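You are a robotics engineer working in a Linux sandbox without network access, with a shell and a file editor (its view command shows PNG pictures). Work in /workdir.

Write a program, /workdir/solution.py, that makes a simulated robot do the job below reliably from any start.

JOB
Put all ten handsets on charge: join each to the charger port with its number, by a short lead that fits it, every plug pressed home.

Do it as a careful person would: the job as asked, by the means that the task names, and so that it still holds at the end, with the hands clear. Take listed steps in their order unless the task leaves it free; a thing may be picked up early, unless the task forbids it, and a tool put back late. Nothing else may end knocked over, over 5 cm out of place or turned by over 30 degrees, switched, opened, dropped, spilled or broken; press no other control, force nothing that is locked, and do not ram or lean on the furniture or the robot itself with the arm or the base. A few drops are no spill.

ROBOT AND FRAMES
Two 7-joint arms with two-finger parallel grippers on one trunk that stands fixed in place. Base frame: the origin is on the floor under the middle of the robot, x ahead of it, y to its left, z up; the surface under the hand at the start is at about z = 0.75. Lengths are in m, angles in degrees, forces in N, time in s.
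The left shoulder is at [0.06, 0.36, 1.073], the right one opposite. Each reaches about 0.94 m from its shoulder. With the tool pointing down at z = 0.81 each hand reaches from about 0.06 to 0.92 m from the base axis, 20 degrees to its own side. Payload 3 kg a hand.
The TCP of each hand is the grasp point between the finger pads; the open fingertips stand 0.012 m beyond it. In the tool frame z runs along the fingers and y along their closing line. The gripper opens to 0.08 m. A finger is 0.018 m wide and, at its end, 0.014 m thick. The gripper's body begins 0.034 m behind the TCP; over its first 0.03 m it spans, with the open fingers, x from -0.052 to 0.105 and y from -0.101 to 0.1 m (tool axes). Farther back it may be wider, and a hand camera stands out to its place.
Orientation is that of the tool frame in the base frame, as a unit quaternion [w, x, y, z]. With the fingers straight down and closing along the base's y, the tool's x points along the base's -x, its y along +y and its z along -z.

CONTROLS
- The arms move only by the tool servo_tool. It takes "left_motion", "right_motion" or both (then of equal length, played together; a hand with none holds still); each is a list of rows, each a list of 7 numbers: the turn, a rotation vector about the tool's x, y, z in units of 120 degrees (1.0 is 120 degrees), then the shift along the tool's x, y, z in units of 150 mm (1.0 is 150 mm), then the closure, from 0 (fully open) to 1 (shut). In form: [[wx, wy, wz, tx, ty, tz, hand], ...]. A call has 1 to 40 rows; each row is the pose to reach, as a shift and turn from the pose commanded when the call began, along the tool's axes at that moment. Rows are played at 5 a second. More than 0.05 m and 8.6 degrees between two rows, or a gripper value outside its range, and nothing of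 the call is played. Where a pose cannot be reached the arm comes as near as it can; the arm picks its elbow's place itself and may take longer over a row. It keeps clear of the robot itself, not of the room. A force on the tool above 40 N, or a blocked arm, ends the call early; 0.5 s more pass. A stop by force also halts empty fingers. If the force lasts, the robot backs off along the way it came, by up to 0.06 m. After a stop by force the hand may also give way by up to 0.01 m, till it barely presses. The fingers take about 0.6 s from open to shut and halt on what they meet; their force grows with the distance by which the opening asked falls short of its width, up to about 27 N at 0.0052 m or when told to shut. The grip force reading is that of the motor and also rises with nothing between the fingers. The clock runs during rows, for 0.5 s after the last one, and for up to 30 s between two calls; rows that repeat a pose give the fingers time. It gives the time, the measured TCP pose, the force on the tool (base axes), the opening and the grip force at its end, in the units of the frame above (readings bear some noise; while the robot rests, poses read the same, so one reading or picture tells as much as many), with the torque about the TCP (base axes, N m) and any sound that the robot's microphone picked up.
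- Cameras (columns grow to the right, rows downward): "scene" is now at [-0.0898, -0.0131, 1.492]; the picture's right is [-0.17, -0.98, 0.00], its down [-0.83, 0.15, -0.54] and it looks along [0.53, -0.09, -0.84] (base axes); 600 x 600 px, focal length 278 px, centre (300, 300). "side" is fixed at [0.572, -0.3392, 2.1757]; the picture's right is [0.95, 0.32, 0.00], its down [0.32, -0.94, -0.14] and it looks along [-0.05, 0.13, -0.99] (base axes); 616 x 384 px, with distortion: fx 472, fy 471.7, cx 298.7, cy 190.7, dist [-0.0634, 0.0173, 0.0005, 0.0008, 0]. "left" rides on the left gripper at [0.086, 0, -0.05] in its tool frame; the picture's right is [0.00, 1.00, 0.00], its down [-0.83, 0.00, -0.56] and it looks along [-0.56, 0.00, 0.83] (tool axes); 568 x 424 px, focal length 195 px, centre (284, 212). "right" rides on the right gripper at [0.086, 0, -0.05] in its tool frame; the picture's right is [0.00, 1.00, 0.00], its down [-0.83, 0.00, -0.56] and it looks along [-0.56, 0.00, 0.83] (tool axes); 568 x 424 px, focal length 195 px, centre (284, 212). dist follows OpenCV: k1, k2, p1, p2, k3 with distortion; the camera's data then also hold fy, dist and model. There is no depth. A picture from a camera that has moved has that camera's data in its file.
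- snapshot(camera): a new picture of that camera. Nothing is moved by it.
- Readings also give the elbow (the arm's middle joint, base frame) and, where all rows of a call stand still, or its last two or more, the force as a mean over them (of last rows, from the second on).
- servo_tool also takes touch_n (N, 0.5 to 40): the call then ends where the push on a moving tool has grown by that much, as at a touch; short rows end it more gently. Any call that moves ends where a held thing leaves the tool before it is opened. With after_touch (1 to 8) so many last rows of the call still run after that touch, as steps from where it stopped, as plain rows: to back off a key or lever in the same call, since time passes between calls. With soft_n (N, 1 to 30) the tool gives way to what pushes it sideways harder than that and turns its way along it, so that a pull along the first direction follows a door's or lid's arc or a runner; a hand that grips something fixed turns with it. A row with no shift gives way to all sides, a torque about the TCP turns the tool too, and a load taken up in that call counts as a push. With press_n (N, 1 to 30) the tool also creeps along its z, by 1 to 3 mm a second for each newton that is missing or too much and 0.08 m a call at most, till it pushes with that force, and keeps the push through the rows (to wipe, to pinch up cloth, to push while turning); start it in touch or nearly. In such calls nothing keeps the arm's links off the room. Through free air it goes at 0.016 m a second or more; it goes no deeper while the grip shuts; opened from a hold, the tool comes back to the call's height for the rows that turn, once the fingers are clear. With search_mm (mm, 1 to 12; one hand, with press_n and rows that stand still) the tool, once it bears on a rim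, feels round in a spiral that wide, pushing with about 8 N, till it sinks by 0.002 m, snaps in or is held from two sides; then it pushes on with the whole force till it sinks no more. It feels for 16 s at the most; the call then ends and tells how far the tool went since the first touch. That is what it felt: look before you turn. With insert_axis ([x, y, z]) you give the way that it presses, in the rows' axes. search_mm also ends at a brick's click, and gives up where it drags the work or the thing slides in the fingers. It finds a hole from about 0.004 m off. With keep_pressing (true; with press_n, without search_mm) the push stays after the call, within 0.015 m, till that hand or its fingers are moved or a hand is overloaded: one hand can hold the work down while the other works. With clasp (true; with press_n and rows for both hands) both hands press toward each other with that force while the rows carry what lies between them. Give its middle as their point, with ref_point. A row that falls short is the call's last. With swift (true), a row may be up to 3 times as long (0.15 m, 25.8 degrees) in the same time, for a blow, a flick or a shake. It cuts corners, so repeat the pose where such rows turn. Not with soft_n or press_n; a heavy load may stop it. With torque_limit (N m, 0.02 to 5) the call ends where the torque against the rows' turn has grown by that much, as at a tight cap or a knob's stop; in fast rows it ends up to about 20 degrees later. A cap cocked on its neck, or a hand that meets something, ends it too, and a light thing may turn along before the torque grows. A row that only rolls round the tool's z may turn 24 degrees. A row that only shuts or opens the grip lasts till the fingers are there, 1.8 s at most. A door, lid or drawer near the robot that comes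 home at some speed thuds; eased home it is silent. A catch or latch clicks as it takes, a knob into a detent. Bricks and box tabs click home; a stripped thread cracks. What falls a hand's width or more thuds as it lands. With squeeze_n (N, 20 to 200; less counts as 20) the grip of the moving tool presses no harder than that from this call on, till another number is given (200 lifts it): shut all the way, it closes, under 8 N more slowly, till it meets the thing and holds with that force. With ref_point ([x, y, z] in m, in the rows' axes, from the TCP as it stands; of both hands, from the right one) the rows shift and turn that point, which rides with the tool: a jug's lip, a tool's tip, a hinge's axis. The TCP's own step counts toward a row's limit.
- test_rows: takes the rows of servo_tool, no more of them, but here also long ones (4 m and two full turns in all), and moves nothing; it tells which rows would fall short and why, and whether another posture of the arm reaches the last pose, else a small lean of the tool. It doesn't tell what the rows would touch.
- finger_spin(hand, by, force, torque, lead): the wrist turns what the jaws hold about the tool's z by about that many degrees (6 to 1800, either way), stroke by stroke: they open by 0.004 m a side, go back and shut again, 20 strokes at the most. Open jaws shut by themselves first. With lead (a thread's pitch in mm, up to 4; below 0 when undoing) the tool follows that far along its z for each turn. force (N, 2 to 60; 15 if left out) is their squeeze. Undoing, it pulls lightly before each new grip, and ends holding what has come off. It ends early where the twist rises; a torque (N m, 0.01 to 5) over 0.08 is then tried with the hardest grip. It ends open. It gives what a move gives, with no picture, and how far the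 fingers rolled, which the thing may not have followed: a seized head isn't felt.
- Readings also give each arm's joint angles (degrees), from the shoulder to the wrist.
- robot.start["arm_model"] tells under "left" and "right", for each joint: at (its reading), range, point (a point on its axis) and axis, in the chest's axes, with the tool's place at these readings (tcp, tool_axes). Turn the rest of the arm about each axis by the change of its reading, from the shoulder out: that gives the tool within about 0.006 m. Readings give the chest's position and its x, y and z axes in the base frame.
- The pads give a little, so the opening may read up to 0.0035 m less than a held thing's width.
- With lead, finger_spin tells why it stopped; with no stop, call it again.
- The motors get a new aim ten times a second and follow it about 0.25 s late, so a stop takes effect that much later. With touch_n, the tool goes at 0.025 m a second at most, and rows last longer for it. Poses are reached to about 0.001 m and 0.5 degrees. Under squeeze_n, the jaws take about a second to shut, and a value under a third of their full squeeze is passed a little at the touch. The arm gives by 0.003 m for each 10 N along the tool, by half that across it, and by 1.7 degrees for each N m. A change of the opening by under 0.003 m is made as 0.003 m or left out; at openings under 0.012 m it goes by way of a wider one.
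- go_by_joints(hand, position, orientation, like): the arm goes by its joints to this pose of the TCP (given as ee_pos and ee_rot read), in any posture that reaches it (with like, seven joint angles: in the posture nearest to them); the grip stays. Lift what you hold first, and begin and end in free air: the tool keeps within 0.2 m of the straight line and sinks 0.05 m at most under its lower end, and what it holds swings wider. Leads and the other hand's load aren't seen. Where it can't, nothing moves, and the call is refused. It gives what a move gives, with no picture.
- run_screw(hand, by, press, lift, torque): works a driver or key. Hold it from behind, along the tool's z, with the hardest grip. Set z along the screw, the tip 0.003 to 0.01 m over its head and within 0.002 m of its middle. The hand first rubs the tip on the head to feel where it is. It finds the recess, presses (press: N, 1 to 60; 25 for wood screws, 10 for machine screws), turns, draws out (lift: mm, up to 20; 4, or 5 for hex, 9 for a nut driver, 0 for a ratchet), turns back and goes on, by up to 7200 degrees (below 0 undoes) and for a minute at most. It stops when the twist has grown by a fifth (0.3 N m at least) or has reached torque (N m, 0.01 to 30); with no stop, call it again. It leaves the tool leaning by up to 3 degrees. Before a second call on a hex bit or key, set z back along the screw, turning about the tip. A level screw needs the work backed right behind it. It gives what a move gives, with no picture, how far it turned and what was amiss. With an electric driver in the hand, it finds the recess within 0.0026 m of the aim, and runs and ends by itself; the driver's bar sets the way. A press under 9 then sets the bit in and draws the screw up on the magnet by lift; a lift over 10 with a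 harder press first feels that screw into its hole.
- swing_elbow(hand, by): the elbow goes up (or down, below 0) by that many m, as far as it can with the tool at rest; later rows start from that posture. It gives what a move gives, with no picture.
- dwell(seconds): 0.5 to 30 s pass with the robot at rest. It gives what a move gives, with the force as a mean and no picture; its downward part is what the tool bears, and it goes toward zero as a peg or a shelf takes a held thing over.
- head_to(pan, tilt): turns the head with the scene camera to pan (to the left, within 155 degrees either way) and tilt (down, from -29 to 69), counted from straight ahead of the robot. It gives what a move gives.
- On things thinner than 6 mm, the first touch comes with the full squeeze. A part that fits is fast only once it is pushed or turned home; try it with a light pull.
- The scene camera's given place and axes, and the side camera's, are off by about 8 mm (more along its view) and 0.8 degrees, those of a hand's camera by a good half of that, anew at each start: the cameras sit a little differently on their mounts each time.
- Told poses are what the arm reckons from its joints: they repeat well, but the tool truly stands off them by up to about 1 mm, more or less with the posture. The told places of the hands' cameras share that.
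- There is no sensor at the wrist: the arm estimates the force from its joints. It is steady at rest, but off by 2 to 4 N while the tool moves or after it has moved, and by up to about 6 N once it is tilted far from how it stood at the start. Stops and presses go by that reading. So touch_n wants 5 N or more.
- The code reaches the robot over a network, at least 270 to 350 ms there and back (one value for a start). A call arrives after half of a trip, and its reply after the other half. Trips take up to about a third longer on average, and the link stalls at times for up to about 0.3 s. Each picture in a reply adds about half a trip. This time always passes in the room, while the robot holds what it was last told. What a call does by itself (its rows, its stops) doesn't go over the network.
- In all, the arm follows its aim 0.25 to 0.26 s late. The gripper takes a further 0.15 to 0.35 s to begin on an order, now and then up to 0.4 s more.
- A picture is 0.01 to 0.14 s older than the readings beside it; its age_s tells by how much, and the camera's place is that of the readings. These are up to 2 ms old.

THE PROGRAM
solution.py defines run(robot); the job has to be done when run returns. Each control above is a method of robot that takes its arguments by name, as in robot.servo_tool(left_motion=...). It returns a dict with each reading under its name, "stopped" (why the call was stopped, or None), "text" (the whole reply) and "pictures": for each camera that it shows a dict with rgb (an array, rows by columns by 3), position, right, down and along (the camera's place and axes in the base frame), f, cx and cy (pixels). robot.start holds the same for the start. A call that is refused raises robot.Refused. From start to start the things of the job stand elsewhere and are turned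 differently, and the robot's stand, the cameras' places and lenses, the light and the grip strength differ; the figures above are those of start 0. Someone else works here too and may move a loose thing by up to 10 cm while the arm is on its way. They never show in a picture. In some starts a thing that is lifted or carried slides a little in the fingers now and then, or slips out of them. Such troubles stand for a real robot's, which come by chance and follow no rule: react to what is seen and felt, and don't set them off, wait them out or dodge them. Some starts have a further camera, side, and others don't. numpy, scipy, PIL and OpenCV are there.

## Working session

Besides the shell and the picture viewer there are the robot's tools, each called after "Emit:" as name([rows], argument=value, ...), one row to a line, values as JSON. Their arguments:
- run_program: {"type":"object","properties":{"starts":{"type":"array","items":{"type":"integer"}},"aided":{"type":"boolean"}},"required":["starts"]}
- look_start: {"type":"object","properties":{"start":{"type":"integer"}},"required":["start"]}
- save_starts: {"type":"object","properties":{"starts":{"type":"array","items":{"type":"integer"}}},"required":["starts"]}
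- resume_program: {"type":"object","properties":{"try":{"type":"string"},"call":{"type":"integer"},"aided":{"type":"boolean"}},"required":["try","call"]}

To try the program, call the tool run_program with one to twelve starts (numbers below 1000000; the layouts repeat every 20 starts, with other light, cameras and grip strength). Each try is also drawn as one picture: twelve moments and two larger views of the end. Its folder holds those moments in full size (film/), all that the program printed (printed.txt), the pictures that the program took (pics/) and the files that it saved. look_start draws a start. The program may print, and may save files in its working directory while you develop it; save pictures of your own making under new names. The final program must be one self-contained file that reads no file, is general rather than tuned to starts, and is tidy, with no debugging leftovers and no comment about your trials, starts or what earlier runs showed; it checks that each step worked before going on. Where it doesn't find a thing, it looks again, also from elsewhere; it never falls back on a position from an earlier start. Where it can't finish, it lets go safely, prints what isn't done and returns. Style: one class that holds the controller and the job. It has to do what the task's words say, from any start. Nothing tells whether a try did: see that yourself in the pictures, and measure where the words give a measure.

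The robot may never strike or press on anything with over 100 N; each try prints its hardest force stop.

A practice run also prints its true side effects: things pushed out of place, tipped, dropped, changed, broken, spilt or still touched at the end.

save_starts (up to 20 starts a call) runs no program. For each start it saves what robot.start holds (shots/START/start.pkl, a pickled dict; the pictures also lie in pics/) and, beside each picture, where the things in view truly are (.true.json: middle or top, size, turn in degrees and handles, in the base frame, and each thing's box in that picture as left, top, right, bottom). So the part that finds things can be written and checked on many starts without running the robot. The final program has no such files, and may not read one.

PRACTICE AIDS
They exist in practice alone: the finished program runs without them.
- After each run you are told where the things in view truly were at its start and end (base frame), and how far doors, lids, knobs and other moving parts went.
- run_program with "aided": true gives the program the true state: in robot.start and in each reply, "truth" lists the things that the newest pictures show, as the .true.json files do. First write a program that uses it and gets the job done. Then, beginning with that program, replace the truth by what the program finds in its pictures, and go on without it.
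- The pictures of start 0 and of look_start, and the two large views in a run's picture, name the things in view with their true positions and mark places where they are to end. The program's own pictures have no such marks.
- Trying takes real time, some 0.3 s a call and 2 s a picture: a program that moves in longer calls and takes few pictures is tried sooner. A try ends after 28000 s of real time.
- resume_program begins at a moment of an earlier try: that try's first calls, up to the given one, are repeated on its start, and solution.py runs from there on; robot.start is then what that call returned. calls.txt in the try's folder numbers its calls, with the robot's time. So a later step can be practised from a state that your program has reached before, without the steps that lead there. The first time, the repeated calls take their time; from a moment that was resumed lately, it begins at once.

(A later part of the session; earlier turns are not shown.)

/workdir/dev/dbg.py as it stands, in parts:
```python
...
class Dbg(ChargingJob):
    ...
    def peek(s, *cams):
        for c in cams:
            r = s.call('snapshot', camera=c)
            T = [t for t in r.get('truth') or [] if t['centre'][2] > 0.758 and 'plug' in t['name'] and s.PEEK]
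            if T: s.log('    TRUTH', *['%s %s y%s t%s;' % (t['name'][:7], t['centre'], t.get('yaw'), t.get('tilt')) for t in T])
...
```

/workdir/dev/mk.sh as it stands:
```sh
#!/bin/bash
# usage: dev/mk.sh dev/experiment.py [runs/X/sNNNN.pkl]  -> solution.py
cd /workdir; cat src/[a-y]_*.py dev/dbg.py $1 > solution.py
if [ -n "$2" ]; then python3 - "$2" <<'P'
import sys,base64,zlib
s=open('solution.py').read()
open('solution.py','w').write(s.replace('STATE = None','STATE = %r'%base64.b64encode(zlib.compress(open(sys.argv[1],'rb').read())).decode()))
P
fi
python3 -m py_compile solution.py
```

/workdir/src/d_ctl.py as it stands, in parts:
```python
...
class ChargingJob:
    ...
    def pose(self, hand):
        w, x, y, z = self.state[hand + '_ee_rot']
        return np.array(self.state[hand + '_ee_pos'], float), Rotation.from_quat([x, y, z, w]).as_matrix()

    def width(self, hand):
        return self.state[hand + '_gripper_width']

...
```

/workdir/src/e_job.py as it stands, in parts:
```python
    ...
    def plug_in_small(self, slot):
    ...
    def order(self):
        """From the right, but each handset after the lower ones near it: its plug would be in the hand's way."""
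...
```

```bash
cd /workdir; cat src/b_vision.py; cat dev/lg.sh; cat dev/off.py; cat dev/ed.py
```

```text
# ---------------------------------------------------------------- vision

def project(view, points):
    q = (np.asarray(points) - view.p) @ view.R
    return q[..., :2] / np.maximum(q[..., 2:], 1e-3) * view.f + view.c


def remounted(view, mount):
    """The view as it truly is, given its camera's shift and turn from the told place."""
    p, R = view.told
    return Thing(**{**vars(view), 'p': p + R @ mount[:3], 'R': R @ Rotation.from_rotvec(mount[3:]).as_matrix()})


def sample(image, pixels, border=0):
    flat = np.asarray(pixels, np.float32).reshape(-1, 2)
    padded = np.resize(flat, (-(-len(flat) // 1024), 1024, 2))
    values = cv2.remap(image, padded, None, cv2.INTER_LINEAR, borderValue=(border,) * 4)
    return values.reshape(-1, *image.shape[2:])[:len(flat)].reshape(pixels.shape[:-1] + image.shape[2:])


def find_pads(rgb):
    """Pixel centres of the two dark finger pads against a plain ground, or None."""
    grey = cv2.GaussianBlur(rgb.astype(np.float32).mean(2), (0, 0), 0.7)
    top, blobs, square = 245, [], np.ones((5, 5))
    for left, right in ((120, 250), (318, 448)):
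        window = grey[top:372, left:right]
        smooth = cv2.blur(window, (15, 15))
        core = np.unravel_index(smooth.argmin(), smooth.shape)
        dark = window < 0.6 * smooth[core] + 0.4 * np.median(window)
        labels = cv2.connectedComponents(cv2.morphologyEx(dark.astype(np.uint8), cv2.MORPH_OPEN, square))[1]
        blob = cv2.morphologyEx((labels == labels[core]).astype(np.uint8), cv2.MORPH_CLOSE, square)
        rows, columns = np.nonzero(blob)
        blobs.append((columns.mean() + left, rows.mean() + top, len(rows)))
    (u0, v0, n0), (u1, v1, n1) = blobs
    sound = abs(v0 - v1) < 6 and abs(n0 - n1) < 0.15 * n0 and 0.033 < n0 / (u1 - u0) ** 2 < 0.056
    return np.array([[u0, v0], [u1, v1]]) if sound else None


def plan_view(view, low, high, z, step):
    """The picture laid flat on the plane at height z: rows run along x, columns along y."""
    xs, ys = np.arange(low[0], high[0], step), np.arange(low[1], high[1], step)
    points = grid(xs, ys, [z]).reshape(len(xs), len(ys), 3)
    pixels = project(view, points).astype(np.float32)
    rgb = cv2.remap(view.rgb, pixels, None, cv2.INTER_CUBIC)
    seen = cv2.remap(view.clear, pixels, None, cv2.INTER_NEAREST) > 0
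    return Thing(rgb=rgb, seen=seen, points=points, low=np.array(low[:2], float), step=step, eye=view.p)


def at(plan, image, points, border=0):
    return sample(image, ((points[..., :2] - plan.low) / plan.step)[..., ::-1], border)


def mark_leads(plan):
    """Give the plan its marks: how white, how black and how unlike the table each point is."""
    rgb = plan.rgb.copy()
    rgb[~plan.seen] = np.median(rgb[plan.seen], 0)
    scale = plan.step / 0.002
    ground = cv2.medianBlur(cv2.resize(rgb, None, fx=scale, fy=scale, interpolation=cv2.INTER_AREA), 29)
    ground = np.log(cv2.resize(ground.astype(np.float32), rgb.shape[1::-1]) + 8)
    change = np.log(cv2.GaussianBlur(rgb.astype(np.float32), (0, 0), 0.6) + 8) - ground
    bluer = change[..., 2] - change[..., :2].mean(2)
    black = np.clip((np.clip(bluer, 0, 0.3) * 0.8 - change.mean(2) - 0.3) / 0.45, 0, 1)
    light = np.clip((change[..., 2] + 0.2) / 0.2, 0, 1)
    reach = np.ones((round(0.025 / plan.step) | 1,) * 2)
    peak = cv2.dilate(cv2.GaussianBlur(bluer * light * plan.seen, (0, 0), 0.0012 / plan.step), reach)
    neutral = np.clip((bluer / np.clip(cv2.blur(peak, reach.shape), 0.09, 0.3) - 0.25) / 0.5, 0, 1)
    white = neutral * light
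    plan.marks = np.dstack([white, black, np.maximum(neutral, black)]) * plan.seen[..., None].astype(np.float32)
    plan.anything = plan.marks[..., 2].copy()
    plan.thick = cv2.morphologyEx(plan.anything, cv2.MORPH_OPEN, cv2.getStructuringElement(cv2.MORPH_ELLIPSE, (7, 7)))


def plug_pattern(kind, on_edge, colour):
    """Sample points (along, across; from the middle of the body) and their weight for each mark. Seen aslant, a
    plug shows its sides: so also how far each point then moves outward, and how high over the middle it lies."""
    length, width, thick, tip, tip_width, tip_thick = np.array(PLUGS[kind]) * 1000
    if on_edge:
        width, thick, tip_width, tip_thick = thick, width, tip_thick, tip_width
    end, half, tip_half, own = length / 2, width / 2, tip_width / 2, COLOURS.index(colour)

    def band(u0, u1, v0, v1, mark, weight, spread, lift=(0, 0)):
        us = np.linspace(u0, u1, max(2, round((u1 - u0) / 3.5) + 1))
        vs = np.linspace(v0, v1, max(2, round((v1 - v0) / 2.5) + 1))
        points = grid(us, np.r_[-vs, vs])
        weights = np.tile(np.eye(3)[mark] * weight / len(points), (len(points), 1))
        return points / 1000, weights, np.sign(points) * spread / 2000, np.ones_like(points) * lift / 2000

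    parts = [band(1 - end, end - 1, 0.5, half - 0.7, own, 0.35, (0, 0), (thick, thick)),
             band(1 - end, end - 1, half - 2, half - 0.7, own, 0.3, (0, thick), (thick, 0)),
             band(0.7 - end, 2.5 - end, 0.5, half - 0.7, own, 0.08, (thick, 0)),
             band(-end - 22, -end - 1, 0.1, 0.7, own, 0.15, (0, 0)),
             band(end + 1, end + tip - 0.7, 0.1, max(tip_half - 1, 0.3), 2, 0.12, (tip_thick, 0)),
             band(-end, end, half + 0.7, half + 3, own, -0.6, (0, thick)),
             band(-end - 6, -end - 0.7, 3.5, max(half, 5), own, -0.3, (thick, 0)),
             band(-end - 22, -end - 8, 4.5, 7, own, -0.1, (0, 0)),
             band(end + tip + 0.7, end + tip + 4, 0.1, half, own, -0.25, (tip_thick, 0)),
             band(end + 0.7, end + tip, tip_half + 1.5, half + 2, own, -0.1, (thick, tip_thick))]
    return [np.vstack(column) for column in zip(*parts)]


def placed(poses, offsets):
    """Where points given along and across a thing lie, for each of its poses (x, y, heading in degrees)."""
    c, s = np.cos(np.radians(poses[:, 2:])), np.sin(np.radians(poses[:, 2:]))
    u, v = offsets[..., 0], offsets[..., 1]
    return np.stack([poses[:, :1] + c * u - s * v, poses[:, 1:2] + s * u + c * v], -1)


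def shapes_of(colours):
    return [(kind, on_edge, colour) for colour in colours for kind in (colour, 'wide') for on_edge in (False, True)]


def find_plugs(plan, shapes, least):
    """The plugs of these shapes (kind, on edge, colour) in a marked plan, best match first."""
    found = []
    stride, size = round(0.003 / plan.step), round(0.005 / plan.step) | 1
    for kind, on_edge, colour in shapes:
        offsets, weights, spread, lift = plug_pattern(kind, on_edge, colour)
        height = PLUGS[kind][1 if on_edge else 2] / 2

        def rate(poses):
            slant = (poses[:, :2] - plan.eye[:2]) / (plan.eye[2] - TABLE)
            own_slant = placed(np.c_[0 * slant, -poses[:, 2]], slant[:, None])
            points = placed(poses, offsets + spread * np.abs(own_slant) + lift * own_slant)
            points = points + slant[:, None] * (height + TABLE - plan.points[0, 0, 2])
            return at(plan, plan.marks, points).reshape(len(poses), -1) @ weights.ravel()

        solid = cv2.blur(plan.marks[..., COLOURS.index(colour)], (size, size))[::stride, ::stride]
        seeds = plan.points[::stride, ::stride][solid > 0.55][:1500, :2]
        if not len(seeds):
            continue
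        poses = [np.c_[seeds, np.full(len(seeds), yaw)] for yaw in range(0, 360, 15)]
        poses, scores = np.vstack(poses), np.concatenate([rate(p) for p in poses])
        for _ in range(16):
            if not len(poses) or scores.max() < least - 0.15:
                break
            pose = poses[scores.argmax()]
            far = np.linalg.norm(poses[:, :2] - pose[:2], axis=1) > 0.008
            poses, scores = poses[far], scores[far]
            trials = [pose, pose + [0, 0, 180]]
            for reach in (1.5, 1.5, 0.7, 0.3):
                moves = grid(*[np.arange(-2, 3)] * 3) * [0.001, 0.001, 3] * reach
                trials = [(t + moves)[rate(t + moves).argmax()] for t in trials]
            results = rate(np.array(trials))
            x, y, yaw = trials[results.argmax()]
            middle = np.array([x, y, TABLE + height])
            found.append(Thing(kind=kind, on_edge=on_edge, colour=colour, score=results.max(), yaw=yaw % 360,
                               middle=middle, face=middle + heading(yaw) * PLUGS[kind][0] / 2, plan=plan))
    kept = []
    for plug in sorted(found, key=lambda p: -p.score):
        if plug.score > least and all(np.linalg.norm(plug.middle - k.middle) > 0.011 for k in kept):
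            plug.cable = follow_cable(plan, plug)
            kept.append(plug)
    return kept


def follow_cable(plan, plug):
    """Poses (x, y, heading) every CABLE_STEP along the cable from a plug's rear, as far as it can be followed."""
    mark = np.ascontiguousarray(plan.marks[..., COLOURS.index(plug.colour)])
    ahead = np.arange(1, 7) * 0.002
    line, flanks = grid(ahead, [0]), grid(ahead, [-0.005, 0.005])
    rear = plug.middle - heading(plug.yaw) * (PLUGS[plug.kind][0] / 2 + 0.004)
    pose, path, misses = np.array([*rear[:2], plug.yaw + 180]), [], 0
    bends = np.arange(-30, 31, 5)
    while len(path) < 56 and misses < 3:
        poses = pose + np.outer(bends, [0, 0, 1])
        scores = at(plan, mark, placed(poses, line)).mean(1) - 0.5 * at(plan, mark, placed(poses, flanks)).mean(1)
        best = (scores - 0.004 * np.abs(bends)).argmax()
        pose = poses[best] + heading(poses[best, 2]) * CABLE_STEP
        misses = misses + 1 if scores[best] < 0.22 else 0
        path.append(pose)
    return np.reshape(path[:len(path) - misses], (-1, 3))


def course(plug):
    """Points on the bench along a plug and its cable."""
    points = np.vstack([plug.face[:2], plug.middle[:2], plug.cable[:, :2]])
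    return np.c_[points, np.full(len(points), TABLE)]


def covered(plug):
    """The points at which a cable of the other colour passes over a plug's lead."""
    points, own = course(plug)[1:], COLOURS.index(plug.colour)
    points = np.vstack([points[:-1] + np.diff(points, axis=0) * share for share in np.arange(0, 1, 0.2)] + [points])
    marks = at(plug.plan, plug.plan.marks, points)
    return points[marks[:, 1 - own] - marks[:, own] > 0.5]


def contact(plug, other):
    """Over what length two plugs' cables run together: much for the ends of one lead, a little where leads cross."""
    return CABLE_STEP * (distances(course(plug), course(other)) < 0.005).sum()


def one_lead(plug, other):
    """Whether these are two ends of one lead, or two sightings of one end."""
    same = np.linalg.norm(plug.middle - other.middle) < 0.01
    return plug.colour == other.colour and (same or contact(plug, other) > 0.05)


def distances(points, others):
    """How far each point lies from the nearest of the others, seen from above."""
    return np.linalg.norm(points[:, None, :2] - others[:, :2], axis=2).min(1, initial=1.0)


def clutter(plan, grip):
    """How much lies under the open fingers at a grip, or between them beside what they are to take."""
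    p, R = grip.pose
    across = np.arange(0.0005, grip.opening / 2 + 0.018, 0.001)
    offsets = grid(np.arange(-0.011, 0.0115, 0.001), np.r_[-across[::-1], across], [0.008])
    own = (abs(offsets[:, 1]) < grip.opening / 2 + 0.001) & (abs(offsets @ R.T @ grip.across) < grip.half + 0.005)
    marks = (at(plan, plan.thick if grip.lift else plan.anything, p + offsets @ R.T) * ~own).reshape(23, -1)
    return 14 * max(0, cv2.blur(marks, (4, 4)).max() - 0.4) + np.clip(marks - 0.3, 0, 1).sum() / 31


def table_likeness(plan):
    """1 where the plan is about as light and as yellow as the table, 0 where it is far darker or greyer."""
    log = np.log(cv2.GaussianBlur(plan.rgb.astype(np.float32), (0, 0), 1.0) + 8)
    light, yellow = log.mean(2), log[..., :2].mean(2) - log[..., 2]
    ahead = plan.seen & (np.abs(plan.points[..., :2] - [0.48, -0.1]) < [0.2, 0.35]).all(2)
    table = ahead & (light > np.median(light[ahead]))
    return np.minimum(np.clip((light - np.median(light[table]) + 0.8) / 0.35, 0, 1),
                      np.clip((yellow - np.median(yellow[table]) + 0.18) / 0.1, 0, 1))


def find_charger(view):
    """Rough (x, y, heading in degrees) of the middle of the row of ports: a dark bar on the light table."""
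    plan = plan_view(view, (0.1, -0.7), (0.9, 0.5), (TABLE + PORT_Z) / 2, 0.002)
    light = table_likeness(plan)
    end = PITCH * (COUNT - 1) / 2 + 0.025
    along, deep = np.linspace(-end + 0.01, end - 0.01, 16), [-0.02, -0.008, 0.004]
    pairs = [(grid([-0.045, -0.034], along), grid([-0.022, 0.008], along))]
    pairs += [(grid(deep, [s * (end + 0.006), s * (end + 0.03)]), grid(deep, [s * (end - 0.006), s * (end - 0.03)]))
              for s in (-1, 1)]

    def rate(poses):
        steps = np.array([at(plan, light, placed(poses, outer)).mean(1) - at(plan, light, placed(poses, inner)).mean(1)
                          for outer, inner in pairs])
        return steps.min(0) + 0.5 * steps.mean(0)

    poses = grid(np.arange(0.3, 0.7, 0.006), np.arange(-0.35, 0.15, 0.008), np.arange(-12, 13, 3))
    poses = poses[rate(poses).argmax()] + grid(*[np.arange(-4, 5)] * 3) * [0.0015, 0.002, 0.5]
    scores = rate(poses)
    return poses[scores.argmax()] if scores.max() > 0.7 else None


def hole_plan(view, low, high, z, kind):
    """A plan whose score tells how much darker a hole of this kind would be there than each of its four sides."""
    plan = plan_view(view, low, high, z, 0.0004)
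    light = np.log(plan.rgb.max(2).astype(np.float32) + 12)
    half_x, half_y = np.array(HOLES[kind]) / 2
    x, y = np.meshgrid(*[np.arange(-24, 25) * plan.step] * 2, indexing='ij')

    def mean(area):
        return cv2.filter2D(light, -1, area.astype(np.float32) / area.sum())

    sides = [mean((s * u > a) & (s * u < a + 0.0016) & (np.abs(v) < b))
             for u, v, a, b in ((x, y, half_x, 0.7 * half_y), (y, x, half_y, 0.8 * half_x)) for s in (-1, 1)]
    inside = mean((np.abs(x) < half_x - 0.0004) & (np.abs(y) < half_y - 0.0005))
    score = 0.6 * np.min(sides, 0) + 0.4 * np.mean(sides, 0) - inside
    plan.score = cv2.GaussianBlur(score, (0, 0), 1.5) * plan.seen
    return plan


def best_hole(plan, point, reach):
    """The best scoring point of a hole plan within reach of point, and its score (0 on the window's border)."""
    offsets = grid(*[np.linspace(-reach, reach, 41)] * 2)
    scores = at(plan, plan.score, point[:2] + offsets)
    offset = offsets[scores.argmax()]
    return np.r_[point[:2] + offset, plan.points[0, 0, 2]], scores.max() * (np.abs(offset).max() < reach)


def sight_hole(views, about, kind, reach):
    """The best hole of this kind near a point, and its score, for each view from nearly over it."""
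    return [best_hole(hole_plan(view, about - 0.02, about + 0.02, about[2], kind), about, reach)
            for view in views if abs(view.p - about)[1] < 0.11]


def port_row():
    return np.c_[np.zeros(COUNT), PITCH * ((COUNT - 1) / 2 - np.arange(COUNT))]


def find_ports(view, rough):
    """Sightings (index, point) of the charger's ports near a rough (x, y, heading)."""
    plan = hole_plan(view, rough[:2] - [0.08, 0.22], rough[:2] + [0.08, 0.22], PORT_Z, 'wide')
    blurred = cv2.GaussianBlur(np.clip(plan.score, 0, 0.3), (0, 0), 2)
    poses = rough + grid(np.arange(-0.012, 0.0125, 0.001), np.arange(-0.018, 0.0185, 0.001), np.arange(-5, 5.1, 0.25))
    rows = placed(poses, port_row())
    row = rows[at(plan, blurred, rows).sum(1).argmax()]
    holes = [best_hole(plan, point, 0.003) for point in row]
    return [(i, point) for i, (point, score) in enumerate(holes) if score > 0.08]

#!/bin/bash
# short log: dev/lg.sh rundir  (events only)
python3 - "$@" <<'P'
import sys,re
n=0;w=int(sys.argv[2]) if len(sys.argv)>2 else 130;out=[]
for l in open(f'/workdir/runs/{sys.argv[1]}/log.txt'):
    l=l0=l.rstrip()
    if l.startswith('#'):
        n=int(l.split()[0][1:])
        if 'press=' in l:
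            m=re.search(r'p=\[[^,]*, [^,]*, ([^\]]*)\]',l); d=re.search(r' : (\[.*?\])',l); out[-1]+=' [%s%.1f%s%s]'%('' if 'searc' in l else 'R',float(m.group(1))*1000,' %.0f,%.0f,%.0f'%tuple(1000*v for v in eval(d.group(1))) if d and 'snap' not in l else '','+' if 'snap' in l else '')
        elif 'STOP' in l or 'heard' in l: out.append('   #%d %s'%(n,re.sub(r' q=\[[^\]]*\]','',l.split('|',1)[-1])[:w]))
        continue
    l=re.sub(r'(\d\.\d\d\d)\d',r'\1',l); l=re.sub(r'[\[\]<>]|(?<=\D)0(?=\.)','',l[3:]).join([l[:3],'']) if 0 else l; l=(lambda x:x)(l.replace(' [None None]','').replace(' 1.090]','').replace(' 0.900]',''))
    if re.match(r'>+ (plug_in_wide|fetch|pick|lay_anew|lay_out|set_down|restage|drag)|!',l):
        l=re.sub(r'^>+ ','',l).replace('plug_in_','').replace('SETBACK in ','')
        out.append('%d %s'%(n,l[:w]))
    elif re.match(r'<+ (pick|hand_over)',l): out[-1]+=' w'+(re.findall(r' w ([\d.]+)',l0)+['...--'])[0][3:]
print('\n'.join(out))
P
import pickle,glob,json,time,sys,os,copy,traceback
exec(''.join(open(f).read() for f in sorted(glob.glob('/workdir/src/[a-y]_*.py')))+open('/workdir/dev/dbg.py').read())
np.set_printoptions(precision=4,suppress=True,linewidth=170)
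def rundir(d):
    d=str(d); g=glob.glob(f'/workdir/runs/{d}') or sorted(glob.glob(f'/workdir/runs/{d.zfill(3)}_*')); return g[0]
def draw(plan,plugs,z=1.0):
    im=plan.rgb.copy(); im[~plan.seen]//=2; im=cv2.resize(im,None,fx=z,fy=z,interpolation=cv2.INTER_CUBIC)
    for p in plugs:
        L,w,t,tip=PLUGS[p.kind][:4]; h=(t if p.on_edge else w)/2+0.002
        o=np.array([[0,h],[tip+0.002,0],[0,-h],[-L,-h],[-L,h]])
        q=((placed(np.array([[*p.face[:2],p.yaw]]),o)[0]-plan.low)/plan.step+0.5)[:,::-1]*z-0.5
        col=(255,0,0) if p.kind=='wide' else (0,0,255)
        cv2.polylines(im,[np.round(q*8).astype(np.int32)],True,col,1,cv2.LINE_AA,3)
        for c in p.cable: cv2.circle(im,tuple(int(v) for v in (c[:2]-plan.low)[::-1]/plan.step*z),1,(0,200,0),-1)
        cv2.putText(im,'%d%s'%(p.score*100,'e' if p.on_edge else ''),tuple(int(v) for v in q[3]+[6,0]),0,0.4,col,1)
    return im
def pics(d):
    """call number -> picture file"""
    d=rundir(d); G=sorted(glob.glob(d+'/pics/*.png'),key=lambda g:int(os.path.basename(g).split('_')[0]))
    N=[int(l.split()[0][1:]) for l in open(d+'/log.txt') if l.startswith('#') and ' snaps ' in l]
    return dict(zip(N,G[len(G)-len(N):]))
def views(d,tag=None,hand=None,n=None):
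    out=[]; P=pics(d); d=rundir(d)
    for f in sorted(glob.glob(d+'/v*.pkl')):
        k=int(f[-8:-4])
        if n is not None and k not in np.atleast_1d(n): continue
        v=Thing(**pickle.load(open(f,'rb'))); v.n=k; v.run=d
        if (tag and v.tag not in tag.split()) or (hand and v.hand!=hand): continue
        v.file=P[k]; v.rgb=cv2.imread(v.file)[...,::-1].copy(); c=np.zeros(v.rgb.shape[:2],np.uint8); c[2:v.clear+2,2:-2]=1; v.clear=c
        out.append(v)
    return out
def job(v=None,start=0):
    j=ChargingJob(Thing(start=pickle.load(open(f'/workdir/shots/{start}/start.pkl','rb'))))
    if v is not None: j.origin,j.yaw=v.origin,v.yaw
    return j
def tile(ims,cols,out='/workdir/tmp/m.png',z=1):
    h=max(i.shape[0] for i in ims);w=max(i.shape[1] for i in ims); W=np.zeros((h*-(-len(ims)//cols),w*cols,3),np.uint8)
    for k,i in enumerate(ims): W[k//cols*h:k//cols*h+i.shape[0],k%cols*w:k%cols*w+i.shape[1]]=i
    cv2.imwrite(out,cv2.resize(W[...,::-1],None,fx=z,fy=z,interpolation=cv2.INTER_AREA if z<1 else cv2.INTER_CUBIC))
def show(d,ns,cols=3,z=1,out='/workdir/tmp/m.png'):
    P=pics(d); ims=[]
    for n in (ns if not isinstance(ns,tuple) else [k for k in P if ns[0]<=k<=ns[1]]):
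        im=cv2.imread(P[n])[...,::-1].copy()
        if im.shape[0]==600: im=cv2.resize(im[130:400,110:472],(568,424),interpolation=cv2.INTER_CUBIC)
        cv2.putText(im,'%d %s'%(n,P[n].split('_')[-1][:-4]),(4,16),0,0.55,(255,255,0),2); ims.append(im)
    tile(ims,cols,out,z)
def sub(f,a,b):
    f='/workdir/src/'+{'a':'a_head','b':'b_vision','c':'c_kin','d':'d_ctl','e':'e_job','z':'z_run'}[f]+'.py'
    s=open(f).read(); assert s.count(a)==1,(s.count(a),f,a); open(f,'w').write(s.replace(a,b))
def put(f,name,new):
    """replace the def called name (method or function) by new text"""
    import re
    f='/workdir/src/'+{'a':'a_head','b':'b_vision','c':'c_kin','d':'d_ctl','e':'e_job','z':'z_run'}[f]+'.py'
    s=open(f).read(); m=re.search(r'^( *)def %s\('%name,s,re.M); assert m,name
    ind=m.group(1); n=re.search(r'^ {0,%d}\S'%len(ind),s[m.end():].split('\n',1)[1],re.M)
    start=m.start(); base=m.end()+s[m.end():].index('\n')+1
    end=base+n.start() if n else len(s)
    gap=('\n' if ind else '\n\n') if n else ''
    open(f,'w').write(s[:start]+(new.strip('\n')+'\n'+gap if new.strip() else '')+s[end:])
```

```bash
cd /workdir; grep -n -E '^#(15[0-9]|16[0-9]|17[0-9]|18[0-5]) |^[<>]' runs/031_start40/log.txt | awk -F: '$1>150' | cut -c1-260 | sed -n '1,200p' | awk '/#158 /{f=1} f{print} /#185 /{exit}'; sed -n 165,175p runs/031_start40/calls.txt | cut -c1-150
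```

```text
230:#158 t=330.7 r=456 servo left_=9 | p=[0.4292, -0.2747, 0.9333] w=0.0263 F=[0.9, 1.7, -1.3] q=[48, 39, 20, 87, -39, 53, 85] 
231:> plug_in_small [<slot 10>]
232:>> find_free_end [<slot 10>]
233:#159 t=334.1 r=458 servo left_=9 | p=[0.4256, -0.1748, 1.0592] w=0.0323 F=[0.8, -0.9, -0.9] q=[26, 30, 33, 82, 1, 83, 56] 
234:#160 t=335.5 r=460 servo left_=3 | p=[0.4258, -0.1736, 0.9544] w=0.0323 F=[1.5, 0.9, -0.2] q=[26, 35, 31, 91, -1, 70, 55] 
235:#161 t=335.5 r=461 snaps camer=left 
236:<< find_free_end <w white 0.83 (0.4001,-0.0727) 92 c44> [None None]
237:>> pick [left <w white 0.83 (0.4001,-0.0727) 92 c44> 0.900]
238:>>> look_closely [left <w white 0.83 (0.4001,-0.0727) 92 c44> <>]
239:#162 t=338.9 r=465 servo left_=3 | p=[0.4254, -0.1738, 1.0592] w=0.0323 F=[0.6, -0.2, -1.7] q=[26, 29, 32, 83, 1, 82, 56] 
240:#163 t=342.1 r=468 go_by hand=left | p=[0.4001, -0.0702, 1.0596] w=0.0323 F=[-0.2, -0.5, -0.7] q=[37, 1, 15, 119, 0, 60, -36] 
241:#164 t=343.9 r=470 servo left_=5 | p=[0.3994, -0.072, 0.8381] w=0.0323 F=[-0.2, 1.6, 0.5] q=[42, 23, 9, 127, -6, 31, -31] 
242:#165 t=343.9 r=471 snaps camer=left 
243:<<< look_closely <w white 0.82 (0.3999,-0.0760) 92 c10> [None None]
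244:#166 t=346.5 r=473 servo left_=4 | p=[0.3998, -0.0736, 0.7828] w=0.0213 F=[1.1, 1.3, -0.3] q=[44, 30, 8, 126, -9, 25, -30] 
245:#167 t=348.7 r=475 servo touch=14 left_=7 | p=[0.4001, -0.0743, 0.7639] w=0.0213 F=[0.5, -0.1, -0.4] q=[44, 33, 7, 125, -10, 23, -29] 
246:#168 t=350.1 r=476 servo left_=1 | p=[0.4001, -0.0742, 0.7639] w=0.0123 F=[0.8, 0.0, -0.7] q=[44, 33, 7, 125, -10, 23, -29] 
247:<< pick True [<held white face [-0.0018  0.      0.0107] w 0.0123> None]
248:#169 t=353.4 r=481 servo left_=10 | p=[0.4169, -0.1961, 0.9167] w=0.0123 F=[1.0, -0.4, -2.4] q=[49, 28, 9, 128, 2, -20, -7] 
249:>> hand_over [left]
250:#170 t=356.3 r=486 go_by hand=right | p=[0.4536, -0.2606, 1.0599] w=0.0322 F=[1.6, -1.1, 0.7] q=[6, -10, -8, 134, 36, 85, -135] 
251:#171 t=358.7 r=490 servo right=8 | p=[0.4345, -0.2244, 0.9346] w=0.0322 F=[0.6, -0.3, 0.5] q=[9, 0, -5, 143, 44, 68, -144] 
252:#172 t=360.1 r=492 servo touch=10 right=3 | p=[0.4289, -0.2176, 0.9267] w=0.0322 F=[1.5, -0.7, 0.9] q=[9, 0, -4, 144, 45, 66, -145] 
253:#173 t=361.6 r=494 servo right=1 | p=[0.4294, -0.2176, 0.9268] w=0.0126 F=[3.1, 0.7, 1.0] q=[9, 0, -4, 144, 45, 66, -145] 
254:#174 t=363.1 r=496 servo left_=1 | p=[0.4176, -0.1957, 0.9157] w=0.0323 F=[-0.4, -0.8, -3.0] q=[49, 28, 9, 128, 2, -20, -7] 
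255:#175 t=365.2 r=498 servo left_=6 | p=[0.3872, -0.1441, 1.0201] w=0.0323 F=[1.0, -0.1, -4.0] q=[33, 6, 22, 141, -9, -11, 4] 
256:#176 t=366.9 r=502 servo left_=1 | p=[0.3872, -0.1445, 1.0604] w=0.0323 F=[0.0, -0.9, -5.1] q=[-24, 4, 76, 138, -28, -5, 20] 
257:#177 t=370.7 r=508 go_by hand=left | p=[0.3598, 0.4002, 1.3996] w=0.0323 F=[1.8, -0.2, -1.2] q=[-5, -34, -1, 101, -1, 113, -57] 
258:<< hand_over None [None <held white face [0.001  0.     0.0235] w 0.0126>]
259:#178 t=374.6 r=514 servo right=14 | p=[0.5598, -0.2739, 0.9581] w=0.0126 F=[-0.9, 1.9, 0.4] q=[2, 2, 8, 134, -1, 44, -56] 
260:>> press_home [right [ 0.558  -0.2745  0.902 ] 246.000]
261:#179 t=374.6 r=515 snaps camer=right 
262:#180 t=376.5 r=519 servo right=3 | p=[0.5575, -0.2722, 0.9406] w=0.0126 F=[-1.6, 0.7, 2.0] q=[2, 4, 8, 135, -1, 41, -56] 
263:#181 t=394.4 r=563 servo right=10 press=20 searc=5 | p=[0.5555, -0.2829, 0.9312] w=0.0112 F=[5.0, 0.8, 8.5] q=[1, 4, 8, 137, 0, 38, -57]  the right : [-0.0027, -0.0102, -0.0027]
264:#182 t=395.4 r=566 servo right=1 | p=[0.5533, -0.2829, 0.9312] w=0.0112 F=[1.7, 0.2, 2.7] q=[1, 4, 8, 137, 0, 38, -57] 
265:#183 t=397.0 r=569 servo right=4 | p=[0.5581, -0.2733, 0.9311] w=0.0112 F=[-0.7, -0.5, 0.3] q=[2, 5, 8, 136, -1, 40, -56] 
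266:#184 t=400.9 r=579 servo right=15 press=22 | p=[0.5594, -0.2724, 0.9259] w=0.0112 F=[-4.2, 2.0, 21.5] q=[2, 6, 8, 136, -1, 39, -55] 
267:#185 t=401.9 r=581 servo right=1 | p=[0.559, -0.2735, 0.9261] w=0.0112 F=[1.0, 1.7, 4.9] q=[2, 6, 8, 136, -1, 39, -55] 
165 344.2 s snapshot
166 346.5 s servo_tool
167 348.7 s servo_tool
168 350.1 s servo_tool
169 353.4 s servo_tool
170 356.3 s go_by_joints
171 358.7 s servo_tool
172 360.1 s servo_tool
173 361.6 s servo_tool
174 363.1 s servo_tool
175 365.2 s servo_tool
```

```bash
cd /workdir; ls runs/031_start40/s*.pkl | head -8; ls runs/031_start42/s*.pkl | head -12;  ls runs/031_start48/s*.pkl | head -12; ls runs/029_start4/s*.pkl | head -8
for a in "031_start42 299" "031_start48 312" "029_start4 155"; do set -- $a; echo $a; grep -B4 -A7 "^#$2 " runs/$1/log.txt | cut -c1-150; done
cat > dev/k4.py <<'E'

STATE = None
def run(robot):
    j = Dbg(robot)
    import base64, zlib
    vars(j).update(pickle.loads(zlib.decompress(base64.b64decode(STATE))))
    slot = next(s for s in j.order() if s.ends_in == 1)
    w = j.width('left'); j.opening['left'] = 0
    j.held['left'] = Thing(kind='white', face=np.array([-0.0018, 0, 0.0139 - (0.0065 + 2.4 * max(0, w - 0.011)) / 2]), along=X, width=w)
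    plain = j.shut_squarely
    def test(hand, kind):
        p, R = j.pose(hand); j.peek('left')
        w = plain(hand, kind)
        print('taker', w, 'giver', j.width('left'), 'turn %.0f' % np.degrees(Rotation.from_matrix(R.T @ j.pose(hand)[1]).as_rotvec()[2]))
        j.peek('left')
        return w
    j.shut_squarely = test
    j.take_free_end = lambda slot: None
    move = j.move
    def skip(*a, **k): j.move = move
    j.move = skip
    try:
        j.plug_in_small(slot)
        print(dict(j.heard))
    except Exception:
        traceback.print_exc(limit=-2)
E
dev/mk.sh dev/k4.py runs/031_start40/s0158.pkl
```

```text
runs/031_start40/s0026.pkl
runs/031_start40/s0076.pkl
runs/031_start40/s0079.pkl
runs/031_start40/s0084.pkl
runs/031_start40/s0104.pkl
runs/031_start40/s0110.pkl
runs/031_start40/s0132.pkl
runs/031_start40/s0150.pkl
runs/031_start42/s0026.pkl
runs/031_start42/s0077.pkl
runs/031_start42/s0080.pkl
runs/031_start42/s0085.pkl
runs/031_start42/s0105.pkl
runs/031_start42/s0111.pkl
runs/031_start42/s0129.pkl
runs/031_start42/s0132.pkl
runs/031_start42/s0137.pkl
runs/031_start42/s0157.pkl
runs/031_start42/s0163.pkl
runs/031_start42/s0211.pkl
runs/031_start48/s0026.pkl
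runs/031_start48/s0061.pkl
runs/031_start48/s0064.pkl
runs/031_start48/s0069.pkl
runs/031_start48/s0089.pkl
runs/031_start48/s0095.pkl
runs/031_start48/s0143.pkl
runs/031_start48/s0145.pkl
runs/031_start48/s0153.pkl
runs/031_start48/s0173.pkl
runs/031_start48/s0179.pkl
runs/031_start48/s0219.pkl
runs/029_start4/s0026.pkl
runs/029_start4/s0077.pkl
runs/029_start4/s0080.pkl
runs/029_start4/s0085.pkl
runs/029_start4/s0105.pkl
runs/029_start4/s0111.pkl
runs/029_start4/s0136.pkl
runs/029_start4/s0139.pkl
031_start42 299
#296 t=670.5 r=987 servo left_=4 | p=[0.3746, -0.0367, 0.7829] w=0.0211 F=[1.3, 0.6, 0.2] q=[43, 26, 7, 134, -9, 20, -28] 
#297 t=672.7 r=989 servo touch=14 left_=7 | p=[0.376, -0.036, 0.7636] w=0.0211 F=[1.1, -0.7, 0.1] q=[43, 29, 6, 134, -10, 18, -27] 
#298 t=674.2 r=990 servo left_=1 | p=[0.3761, -0.036, 0.7637] w=0.0119 F=[1.0, -0.7, 0.0] q=[43, 29, 6, 134, -10, 18, -27] 
<< pick True [<held white face [-0.0021  0.      0.0105] w 0.0119> None]
#299 t=678.3 r=998 servo left_=12 | p=[0.4189, -0.1174, 0.9435] w=0.0116 F=[-0.2, 3.4, 1.8] q=[-15, 47, 65, 142, -4, -33, -49] 
>> hand_over [left]
#300 t=680.6 r=1002 go_by hand=right | p=[0.4313, -0.1648, 1.0603] w=0.0321 F=[0.2, 2.6, 1.2] q=[20, -22, -3, 145, 34, 60, -106] 
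#301 t=682.9 r=1005 servo right=7 | p=[0.4264, -0.1433, 0.9698] w=0.0321 F=[-1.3, 2.1, 1.5] q=[24, -12, -1, 150, 43, 46, -114] 
#302 t=684.4 r=1006 servo touch=10 right=3 | p=[0.4233, -0.1376, 0.9594] w=0.0321 F=[-0.5, 1.6, 0.8] q=[24, -11, -1, 151, 44, 44, -115] 
#303 t=685.8 r=1007 servo right=1 | p=[0.4233, -0.1376, 0.9594] w=0.0122 F=[-0.9, 1.4, 0.3] q=[24, -11, -1, 151, 44, 44, -115] 
#304 t=687.2 r=1009 servo left_=1 | p=[0.419, -0.1175, 0.9436] w=0.0316 F=[1.3, 2.3, 0.5] q=[-15, 47, 65, 142, -4, -33, -49] 
#305 t=688.5 r=1011 servo left_=6 | p=[0.4152, -0.1058, 0.9391] w=0.0316 F=[0.5, 1.9, 0.6] q=[-20, 53, 71, 144, 5, -33, -61]  left hand out of reach, 
031_start48 312
#309 t=673.2 r=1035 servo left_=4 | p=[0.4361, -0.0952, 0.7839] w=0.0214 F=[-0.7, 3.0, 0.0] q=[44, 34, 7, 117, -8, 29, -34] 
#310 t=675.5 r=1037 servo touch=14 left_=7 | p=[0.4365, -0.0954, 0.7629] w=0.0214 F=[0.6, 1.5, -0.6] q=[44, 37, 6, 116, -8, 27, -34] 
#311 t=677.0 r=1039 servo left_=1 | p=[0.4363, -0.0954, 0.7628] w=0.0119 F=[0.6, 1.5, -0.6] q=[44, 37, 6, 116, -8, 27, -34] 
<< pick True [<held white face [-0.0018  0.      0.0096] w 0.0119> None]
#312 t=681.4 r=1046 servo left_=12 | p=[0.4709, -0.1684, 0.9433] w=0.0119 F=[-0.6, -3.8, -0.1] q=[-8, 52, 62, 128, -1, -25, -52] 
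>> hand_over [left]
#313 t=683.7 r=1050 go_by hand=right | p=[0.4844, -0.2152, 1.0598] w=0.0323 F=[0.0, -1.5, 0.4] q=[12, -14, -3, 137, 32, 64, -113] 
#314 t=686.0 r=1052 servo right=7 | p=[0.478, -0.1937, 0.9695] w=0.0323 F=[-0.7, -0.9, -0.1] q=[14, -6, -1, 143, 39, 52, -119] 
#315 t=687.4 r=1053 servo touch=10 right=3 | p=[0.476, -0.1884, 0.9601] w=0.0323 F=[-1.9, -0.9, 0.1] q=[15, -5, -1, 144, 40, 50, -120] 
#316 t=689.0 r=1055 servo right=1 | p=[0.4757, -0.1884, 0.9601] w=0.0122 F=[-3.4, -1.4, 0.2] q=[15, -5, -1, 144, 40, 50, -119] 
#317 t=690.5 r=1056 servo left_=1 | p=[0.4704, -0.1687, 0.9431] w=0.0319 F=[-1.1, -3.3, 0.4] q=[-8, 52, 62, 128, -1, -25, -52] 
#318 t=692.5 r=1058 servo left_=6 | p=[0.4545, -0.1059, 1.0309] w=0.0319 F=[-0.6, -2.4, -0.7] q=[-31, 40, 80, 141, 0, -18, -47] 
029_start4 155
#152 t=344.1 r=372 servo left_=4 | p=[0.3389, -0.1761, 0.783] w=0.0213 F=[-1.5, 1.0, 0.1] q=[53, 36, 10, 114, -10, 31, -26] 
#153 t=346.3 r=373 servo touch=14 left_=7 | p=[0.3389, -0.1753, 0.7641] w=0.0213 F=[-0.6, -0.1, 0.0] q=[53, 39, 9, 113, -11, 29, -26] 
#154 t=347.7 r=374 servo left_=1 | p=[0.3389, -0.1754, 0.7638] w=0.0122 F=[-0.1, -0.8, -0.5] q=[53, 39, 9, 113, -11, 29, -26] 
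<< pick True [<held white face [-0.0025  0.      0.0106] w 0.0122> None]
#155 t=351.4 r=378 servo left_=11 | p=[0.3675, -0.2462, 0.9161] w=0.0122 F=[0.9, -0.9, 1.0] q=[72, 30, -10, 124, -3, -18, 9] 
>> hand_over [left]
#156 t=354.4 r=382 go_by hand=right | p=[0.4057, -0.3107, 1.0596] w=0.0321 F=[-1.2, 1.6, 0.0] q=[0, -17, -10, 141, 31, 88, -139] 
#157 t=356.8 r=384 servo right=8 | p=[0.3837, -0.2748, 0.9346] w=0.0321 F=[-1.9, 1.5, 2.7] q=[4, -8, -8, 152, 38, 69, -147] 
#158 t=358.2 r=385 servo touch=10 right=3 | p=[0.3803, -0.2685, 0.9265] w=0.0321 F=[-3.3, 1.2, -0.1] q=[5, -7, -7, 153, 39, 68, -148] 
#159 t=359.6 r=386 servo right=1 | p=[0.3803, -0.2686, 0.9265] w=0.0126 F=[-3.2, 1.3, -0.2] q=[5, -7, -7, 153, 39, 68, -148] 
#160 t=361.1 r=387 servo left_=1 | p=[0.3678, -0.246, 0.9158] w=0.0323 F=[0.8, -0.7, 0.4] q=[72, 30, -10, 124, -3, -18, 9] 
#161 t=363.1 r=389 servo left_=6 | p=[0.3364, -0.194, 1.0206] w=0.0323 F=[-1.2, -0.1, 0.1] q=[87, 8, -22, 138, 6, -10, 0] 
```

Emit:
resume_program(try="031_start40", call=169, aided=true)

```text
start 40: the program ran to its end; ended at 396 s after 22 calls; force stops 0; side effects: none; picture: runs/035_start40/film.png
truly, at the start (base frame, m): short white lead middle [0.637, 0.218, 0.752]; wide white plug middle [0.585, 0.145, 0.754], turned -2.0 degrees; narrow white plug middle [0.627, 0.15, 0.753], turned 107.0 degrees; short black lead middle [0.364, -0.5, 0.752]; wide black plug middle [0.348, -0.411, 0.754], turned 87.0 degrees; round-pin black plug middle [0.39, -0.414, 0.754], turned -109.0 degrees; short white lead middle [0.52, 0.238, 0.752]; wide white plug middle [0.5, 0.15, 0.754], turned -89.0 degrees; narrow white plug middle [0.542, 0.151, 0.753], turned 93.0 degrees; short white lead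 middle [0.38, 0.23, 0.756]; wide white plug middle [0.338, 0.153, 0.754], turned -105.0 degrees; narrow white plug middle [0.378, 0.142, 0.753], turned -79.0 degrees; short black lead middle [0.67, -0.495, 0.752]; wide black plug middle [0.67, -0.404, 0.754], turned 77.0 degrees; round-pin black plug middle [0.711, -0.414, 0.754], turned -118.0 degrees; short white lead middle [0.57, -0.426, 0.752]
truly, at the end (base frame, m): short white lead middle [0.637, 0.218, 0.752]; wide white plug middle [0.585, 0.145, 0.754], turned -2.0 degrees; narrow white plug middle [0.627, 0.15, 0.753], turned 107.0 degrees; short black lead middle [0.536, -0.267, 0.876]; wide black plug middle [0.482, -0.236, 0.789], turned -90.0 degrees; round-pin black plug middle [0.558, -0.236, 0.884], turned -180.0 degrees; short white lead middle [0.52, 0.238, 0.752]; wide white plug middle [0.5, 0.15, 0.754], turned -89.0 degrees; narrow white plug middle [0.542, 0.151, 0.753], turned 93.0 degrees; short white lead middle [0.5, -0.242, 0.889]; wide white plug middle [0.481, -0.274, 0.79], turned -89.0 degrees; narrow white plug middle [0.558, -0.274, 0.914], turned 90.0 degrees; short black lead middle [0.67, -0.495, 0.752]; wide black plug middle [0.67, -0.404, 0.754], turned 77.0 degrees; round-pin black plug middle [0.711, -0.414, 0.754], turned -118.0 degrees; short white lead middle [0.57, -0.426, 0.752]
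taker 0.0112 giver 0.0123 turn -26
{'snap': 1}
```

```bash
cd /workdir; cut -c1-200 runs/035_start40/log.txt; ls runs/031_start42/s02*.pkl runs/031_start48/s0[23]*.pkl runs/029_start4/s01*.pkl; dev/mk.sh dev/k4.py runs/029_start4/s0144.pkl
```

```text
> plug_in_small [<slot 10>]
>> hand_over [left]
#1 t=356.8 r=5 go_by hand=right | p=[0.4531, -0.2592, 1.0597] w=0.0322 F=[0.5, 0.0, -0.9] q=[6, -10, -8, 134, 36, 84, -135] 
#2 t=359.2 r=7 servo right=8 | p=[0.4335, -0.2244, 0.9354] w=0.0322 F=[0.0, -0.3, 0.4] q=[9, 0, -5, 143, 43, 68, -145] 
#3 t=360.7 r=8 servo touch=10 right=3 | p=[0.4282, -0.2171, 0.9275] w=0.0322 F=[1.3, -1.2, -1.5] q=[10, 0, -5, 144, 44, 66, -144] 
#4 t=360.7 r=9 snaps camer=left 
#5 t=362.6 r=11 servo right=1 | p=[0.4286, -0.2169, 0.9275] w=0.0126 F=[3.2, 0.3, -0.8] q=[10, 0, -4, 144, 44, 66, -144] 
#6 t=364.0 r=12 servo right=1 | p=[0.4286, -0.217, 0.9274] w=0.0225 F=[0.7, -1.1, -0.9] q=[10, 0, -4, 144, 44, 66, -144] 
#7 t=365.9 r=15 servo right=5 | p=[0.4281, -0.2169, 0.9278] w=0.0225 F=[-0.4, -1.5, -0.2] q=[10, 0, -4, 145, 45, 66, -184] 
#8 t=367.4 r=19 servo right=1 | p=[0.4286, -0.2166, 0.9281] w=0.0122 F=[1.0, 0.3, 0.7] q=[10, 0, -4, 144, 44, 66, -184] 
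#9 t=368.8 r=21 servo right=1 | p=[0.4284, -0.2172, 0.928] w=0.0223 F=[-0.8, -1.1, -0.7] q=[10, 0, -4, 144, 44, 66, -184] 
#10 t=370.0 r=24 servo right=2 | p=[0.428, -0.2169, 0.9276] w=0.0223 F=[1.1, -0.1, 0.5] q=[10, 0, -4, 144, 44, 66, -170] 
#11 t=371.5 r=27 servo right=1 | p=[0.4284, -0.2166, 0.9277] w=0.0112 F=[2.4, 2.5, 1.6] q=[10, 0, -4, 144, 44, 66, -170] 
#12 t=371.5 r=28 snaps camer=left 
#13 t=373.5 r=31 servo left_=1 | p=[0.4181, -0.1955, 0.9156] w=0.0323 F=[1.2, -2.0, -3.8] q=[50, 28, 8, 128, 3, -20, -7] 
#14 t=375.5 r=35 servo left_=6 | p=[0.3866, -0.1448, 1.0209] w=0.0323 F=[1.5, -1.0, -4.5] q=[31, 6, 24, 141, -12, -11, 5] 
#15 t=377.1 r=38 servo left_=1 | p=[0.3866, -0.1445, 1.0595] w=0.0323 F=[0.4, -2.3, -4.0] q=[-24, 5, 76, 138, -30, -4, 21] 
#16 t=380.9 r=46 go_by hand=left | p=[0.3598, 0.4005, 1.4001] w=0.0323 F=[1.1, -1.3, -2.1] q=[-5, -34, -1, 101, -1, 113, -57] 
<< hand_over None [None <held white face [0.0008 0.     0.0231] w 0.0112>]
#17 t=384.5 r=52 servo right=14 | p=[0.5575, -0.2743, 0.9585] w=0.0112 F=[-1.7, 0.3, -0.1] q=[2, 2, 8, 134, -1, 44, -80] 
>> press_home [right [ 0.558  -0.2745  0.902 ] 270]
#18 t=384.5 r=53 snaps camer=right 
#19 t=386.7 r=56 servo right=4 | p=[0.5583, -0.2733, 0.939] w=0.0112 F=[-2.2, 0.3, 1.2] q=[2, 4, 8, 135, -1, 41, -79] 
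#20 t=392.0 r=68 servo right=10 press=20 searc=5 | p=[0.5584, -0.2746, 0.9266] w=0.0112 F=[-2.4, 0.9, 4.2] q=[2, 5, 8, 136, -2, 39, -79] STOP  10 (right hand): sank the right : [-0.0001, -0.001, -0.00
#21 t=393.4 r=70 servo right=1 | p=[0.5583, -0.2746, 0.9262] w=0.0260 F=[-0.6, -0.4, 1.2] q=[2, 5, 8, 136, -2, 38, -79] 
#22 t=396.3 r=74 servo right=10 | p=[0.5575, -0.2576, 1.0656] w=0.0262 F=[0.0, 0.6, -1.4] q=[3, -7, 9, 127, 1, 59, -79] 
runs/029_start4/s0105.pkl
runs/029_start4/s0111.pkl
runs/029_start4/s0136.pkl
runs/029_start4/s0139.pkl
runs/029_start4/s0144.pkl
runs/029_start4/s0164.pkl
runs/029_start4/s0189.pkl
runs/031_start42/s0211.pkl
runs/031_start42/s0214.pkl
runs/031_start42/s0219.pkl
runs/031_start42/s0239.pkl
runs/031_start42/s0245.pkl
runs/031_start42/s0280.pkl
runs/031_start42/s0283.pkl
runs/031_start42/s0288.pkl
runs/031_start48/s0219.pkl
runs/031_start48/s0222.pkl
runs/031_start48/s0227.pkl
runs/031_start48/s0247.pkl
runs/031_start48/s0253.pkl
runs/031_start48/s0275.pkl
runs/031_start48/s0293.pkl
runs/031_start48/s0296.pkl
runs/031_start48/s0301.pkl
runs/031_start48/s0321.pkl
runs/031_start48/s0349.pkl
runs/031_start48/s0361.pkl
runs/031_start48/s0390.pkl
```

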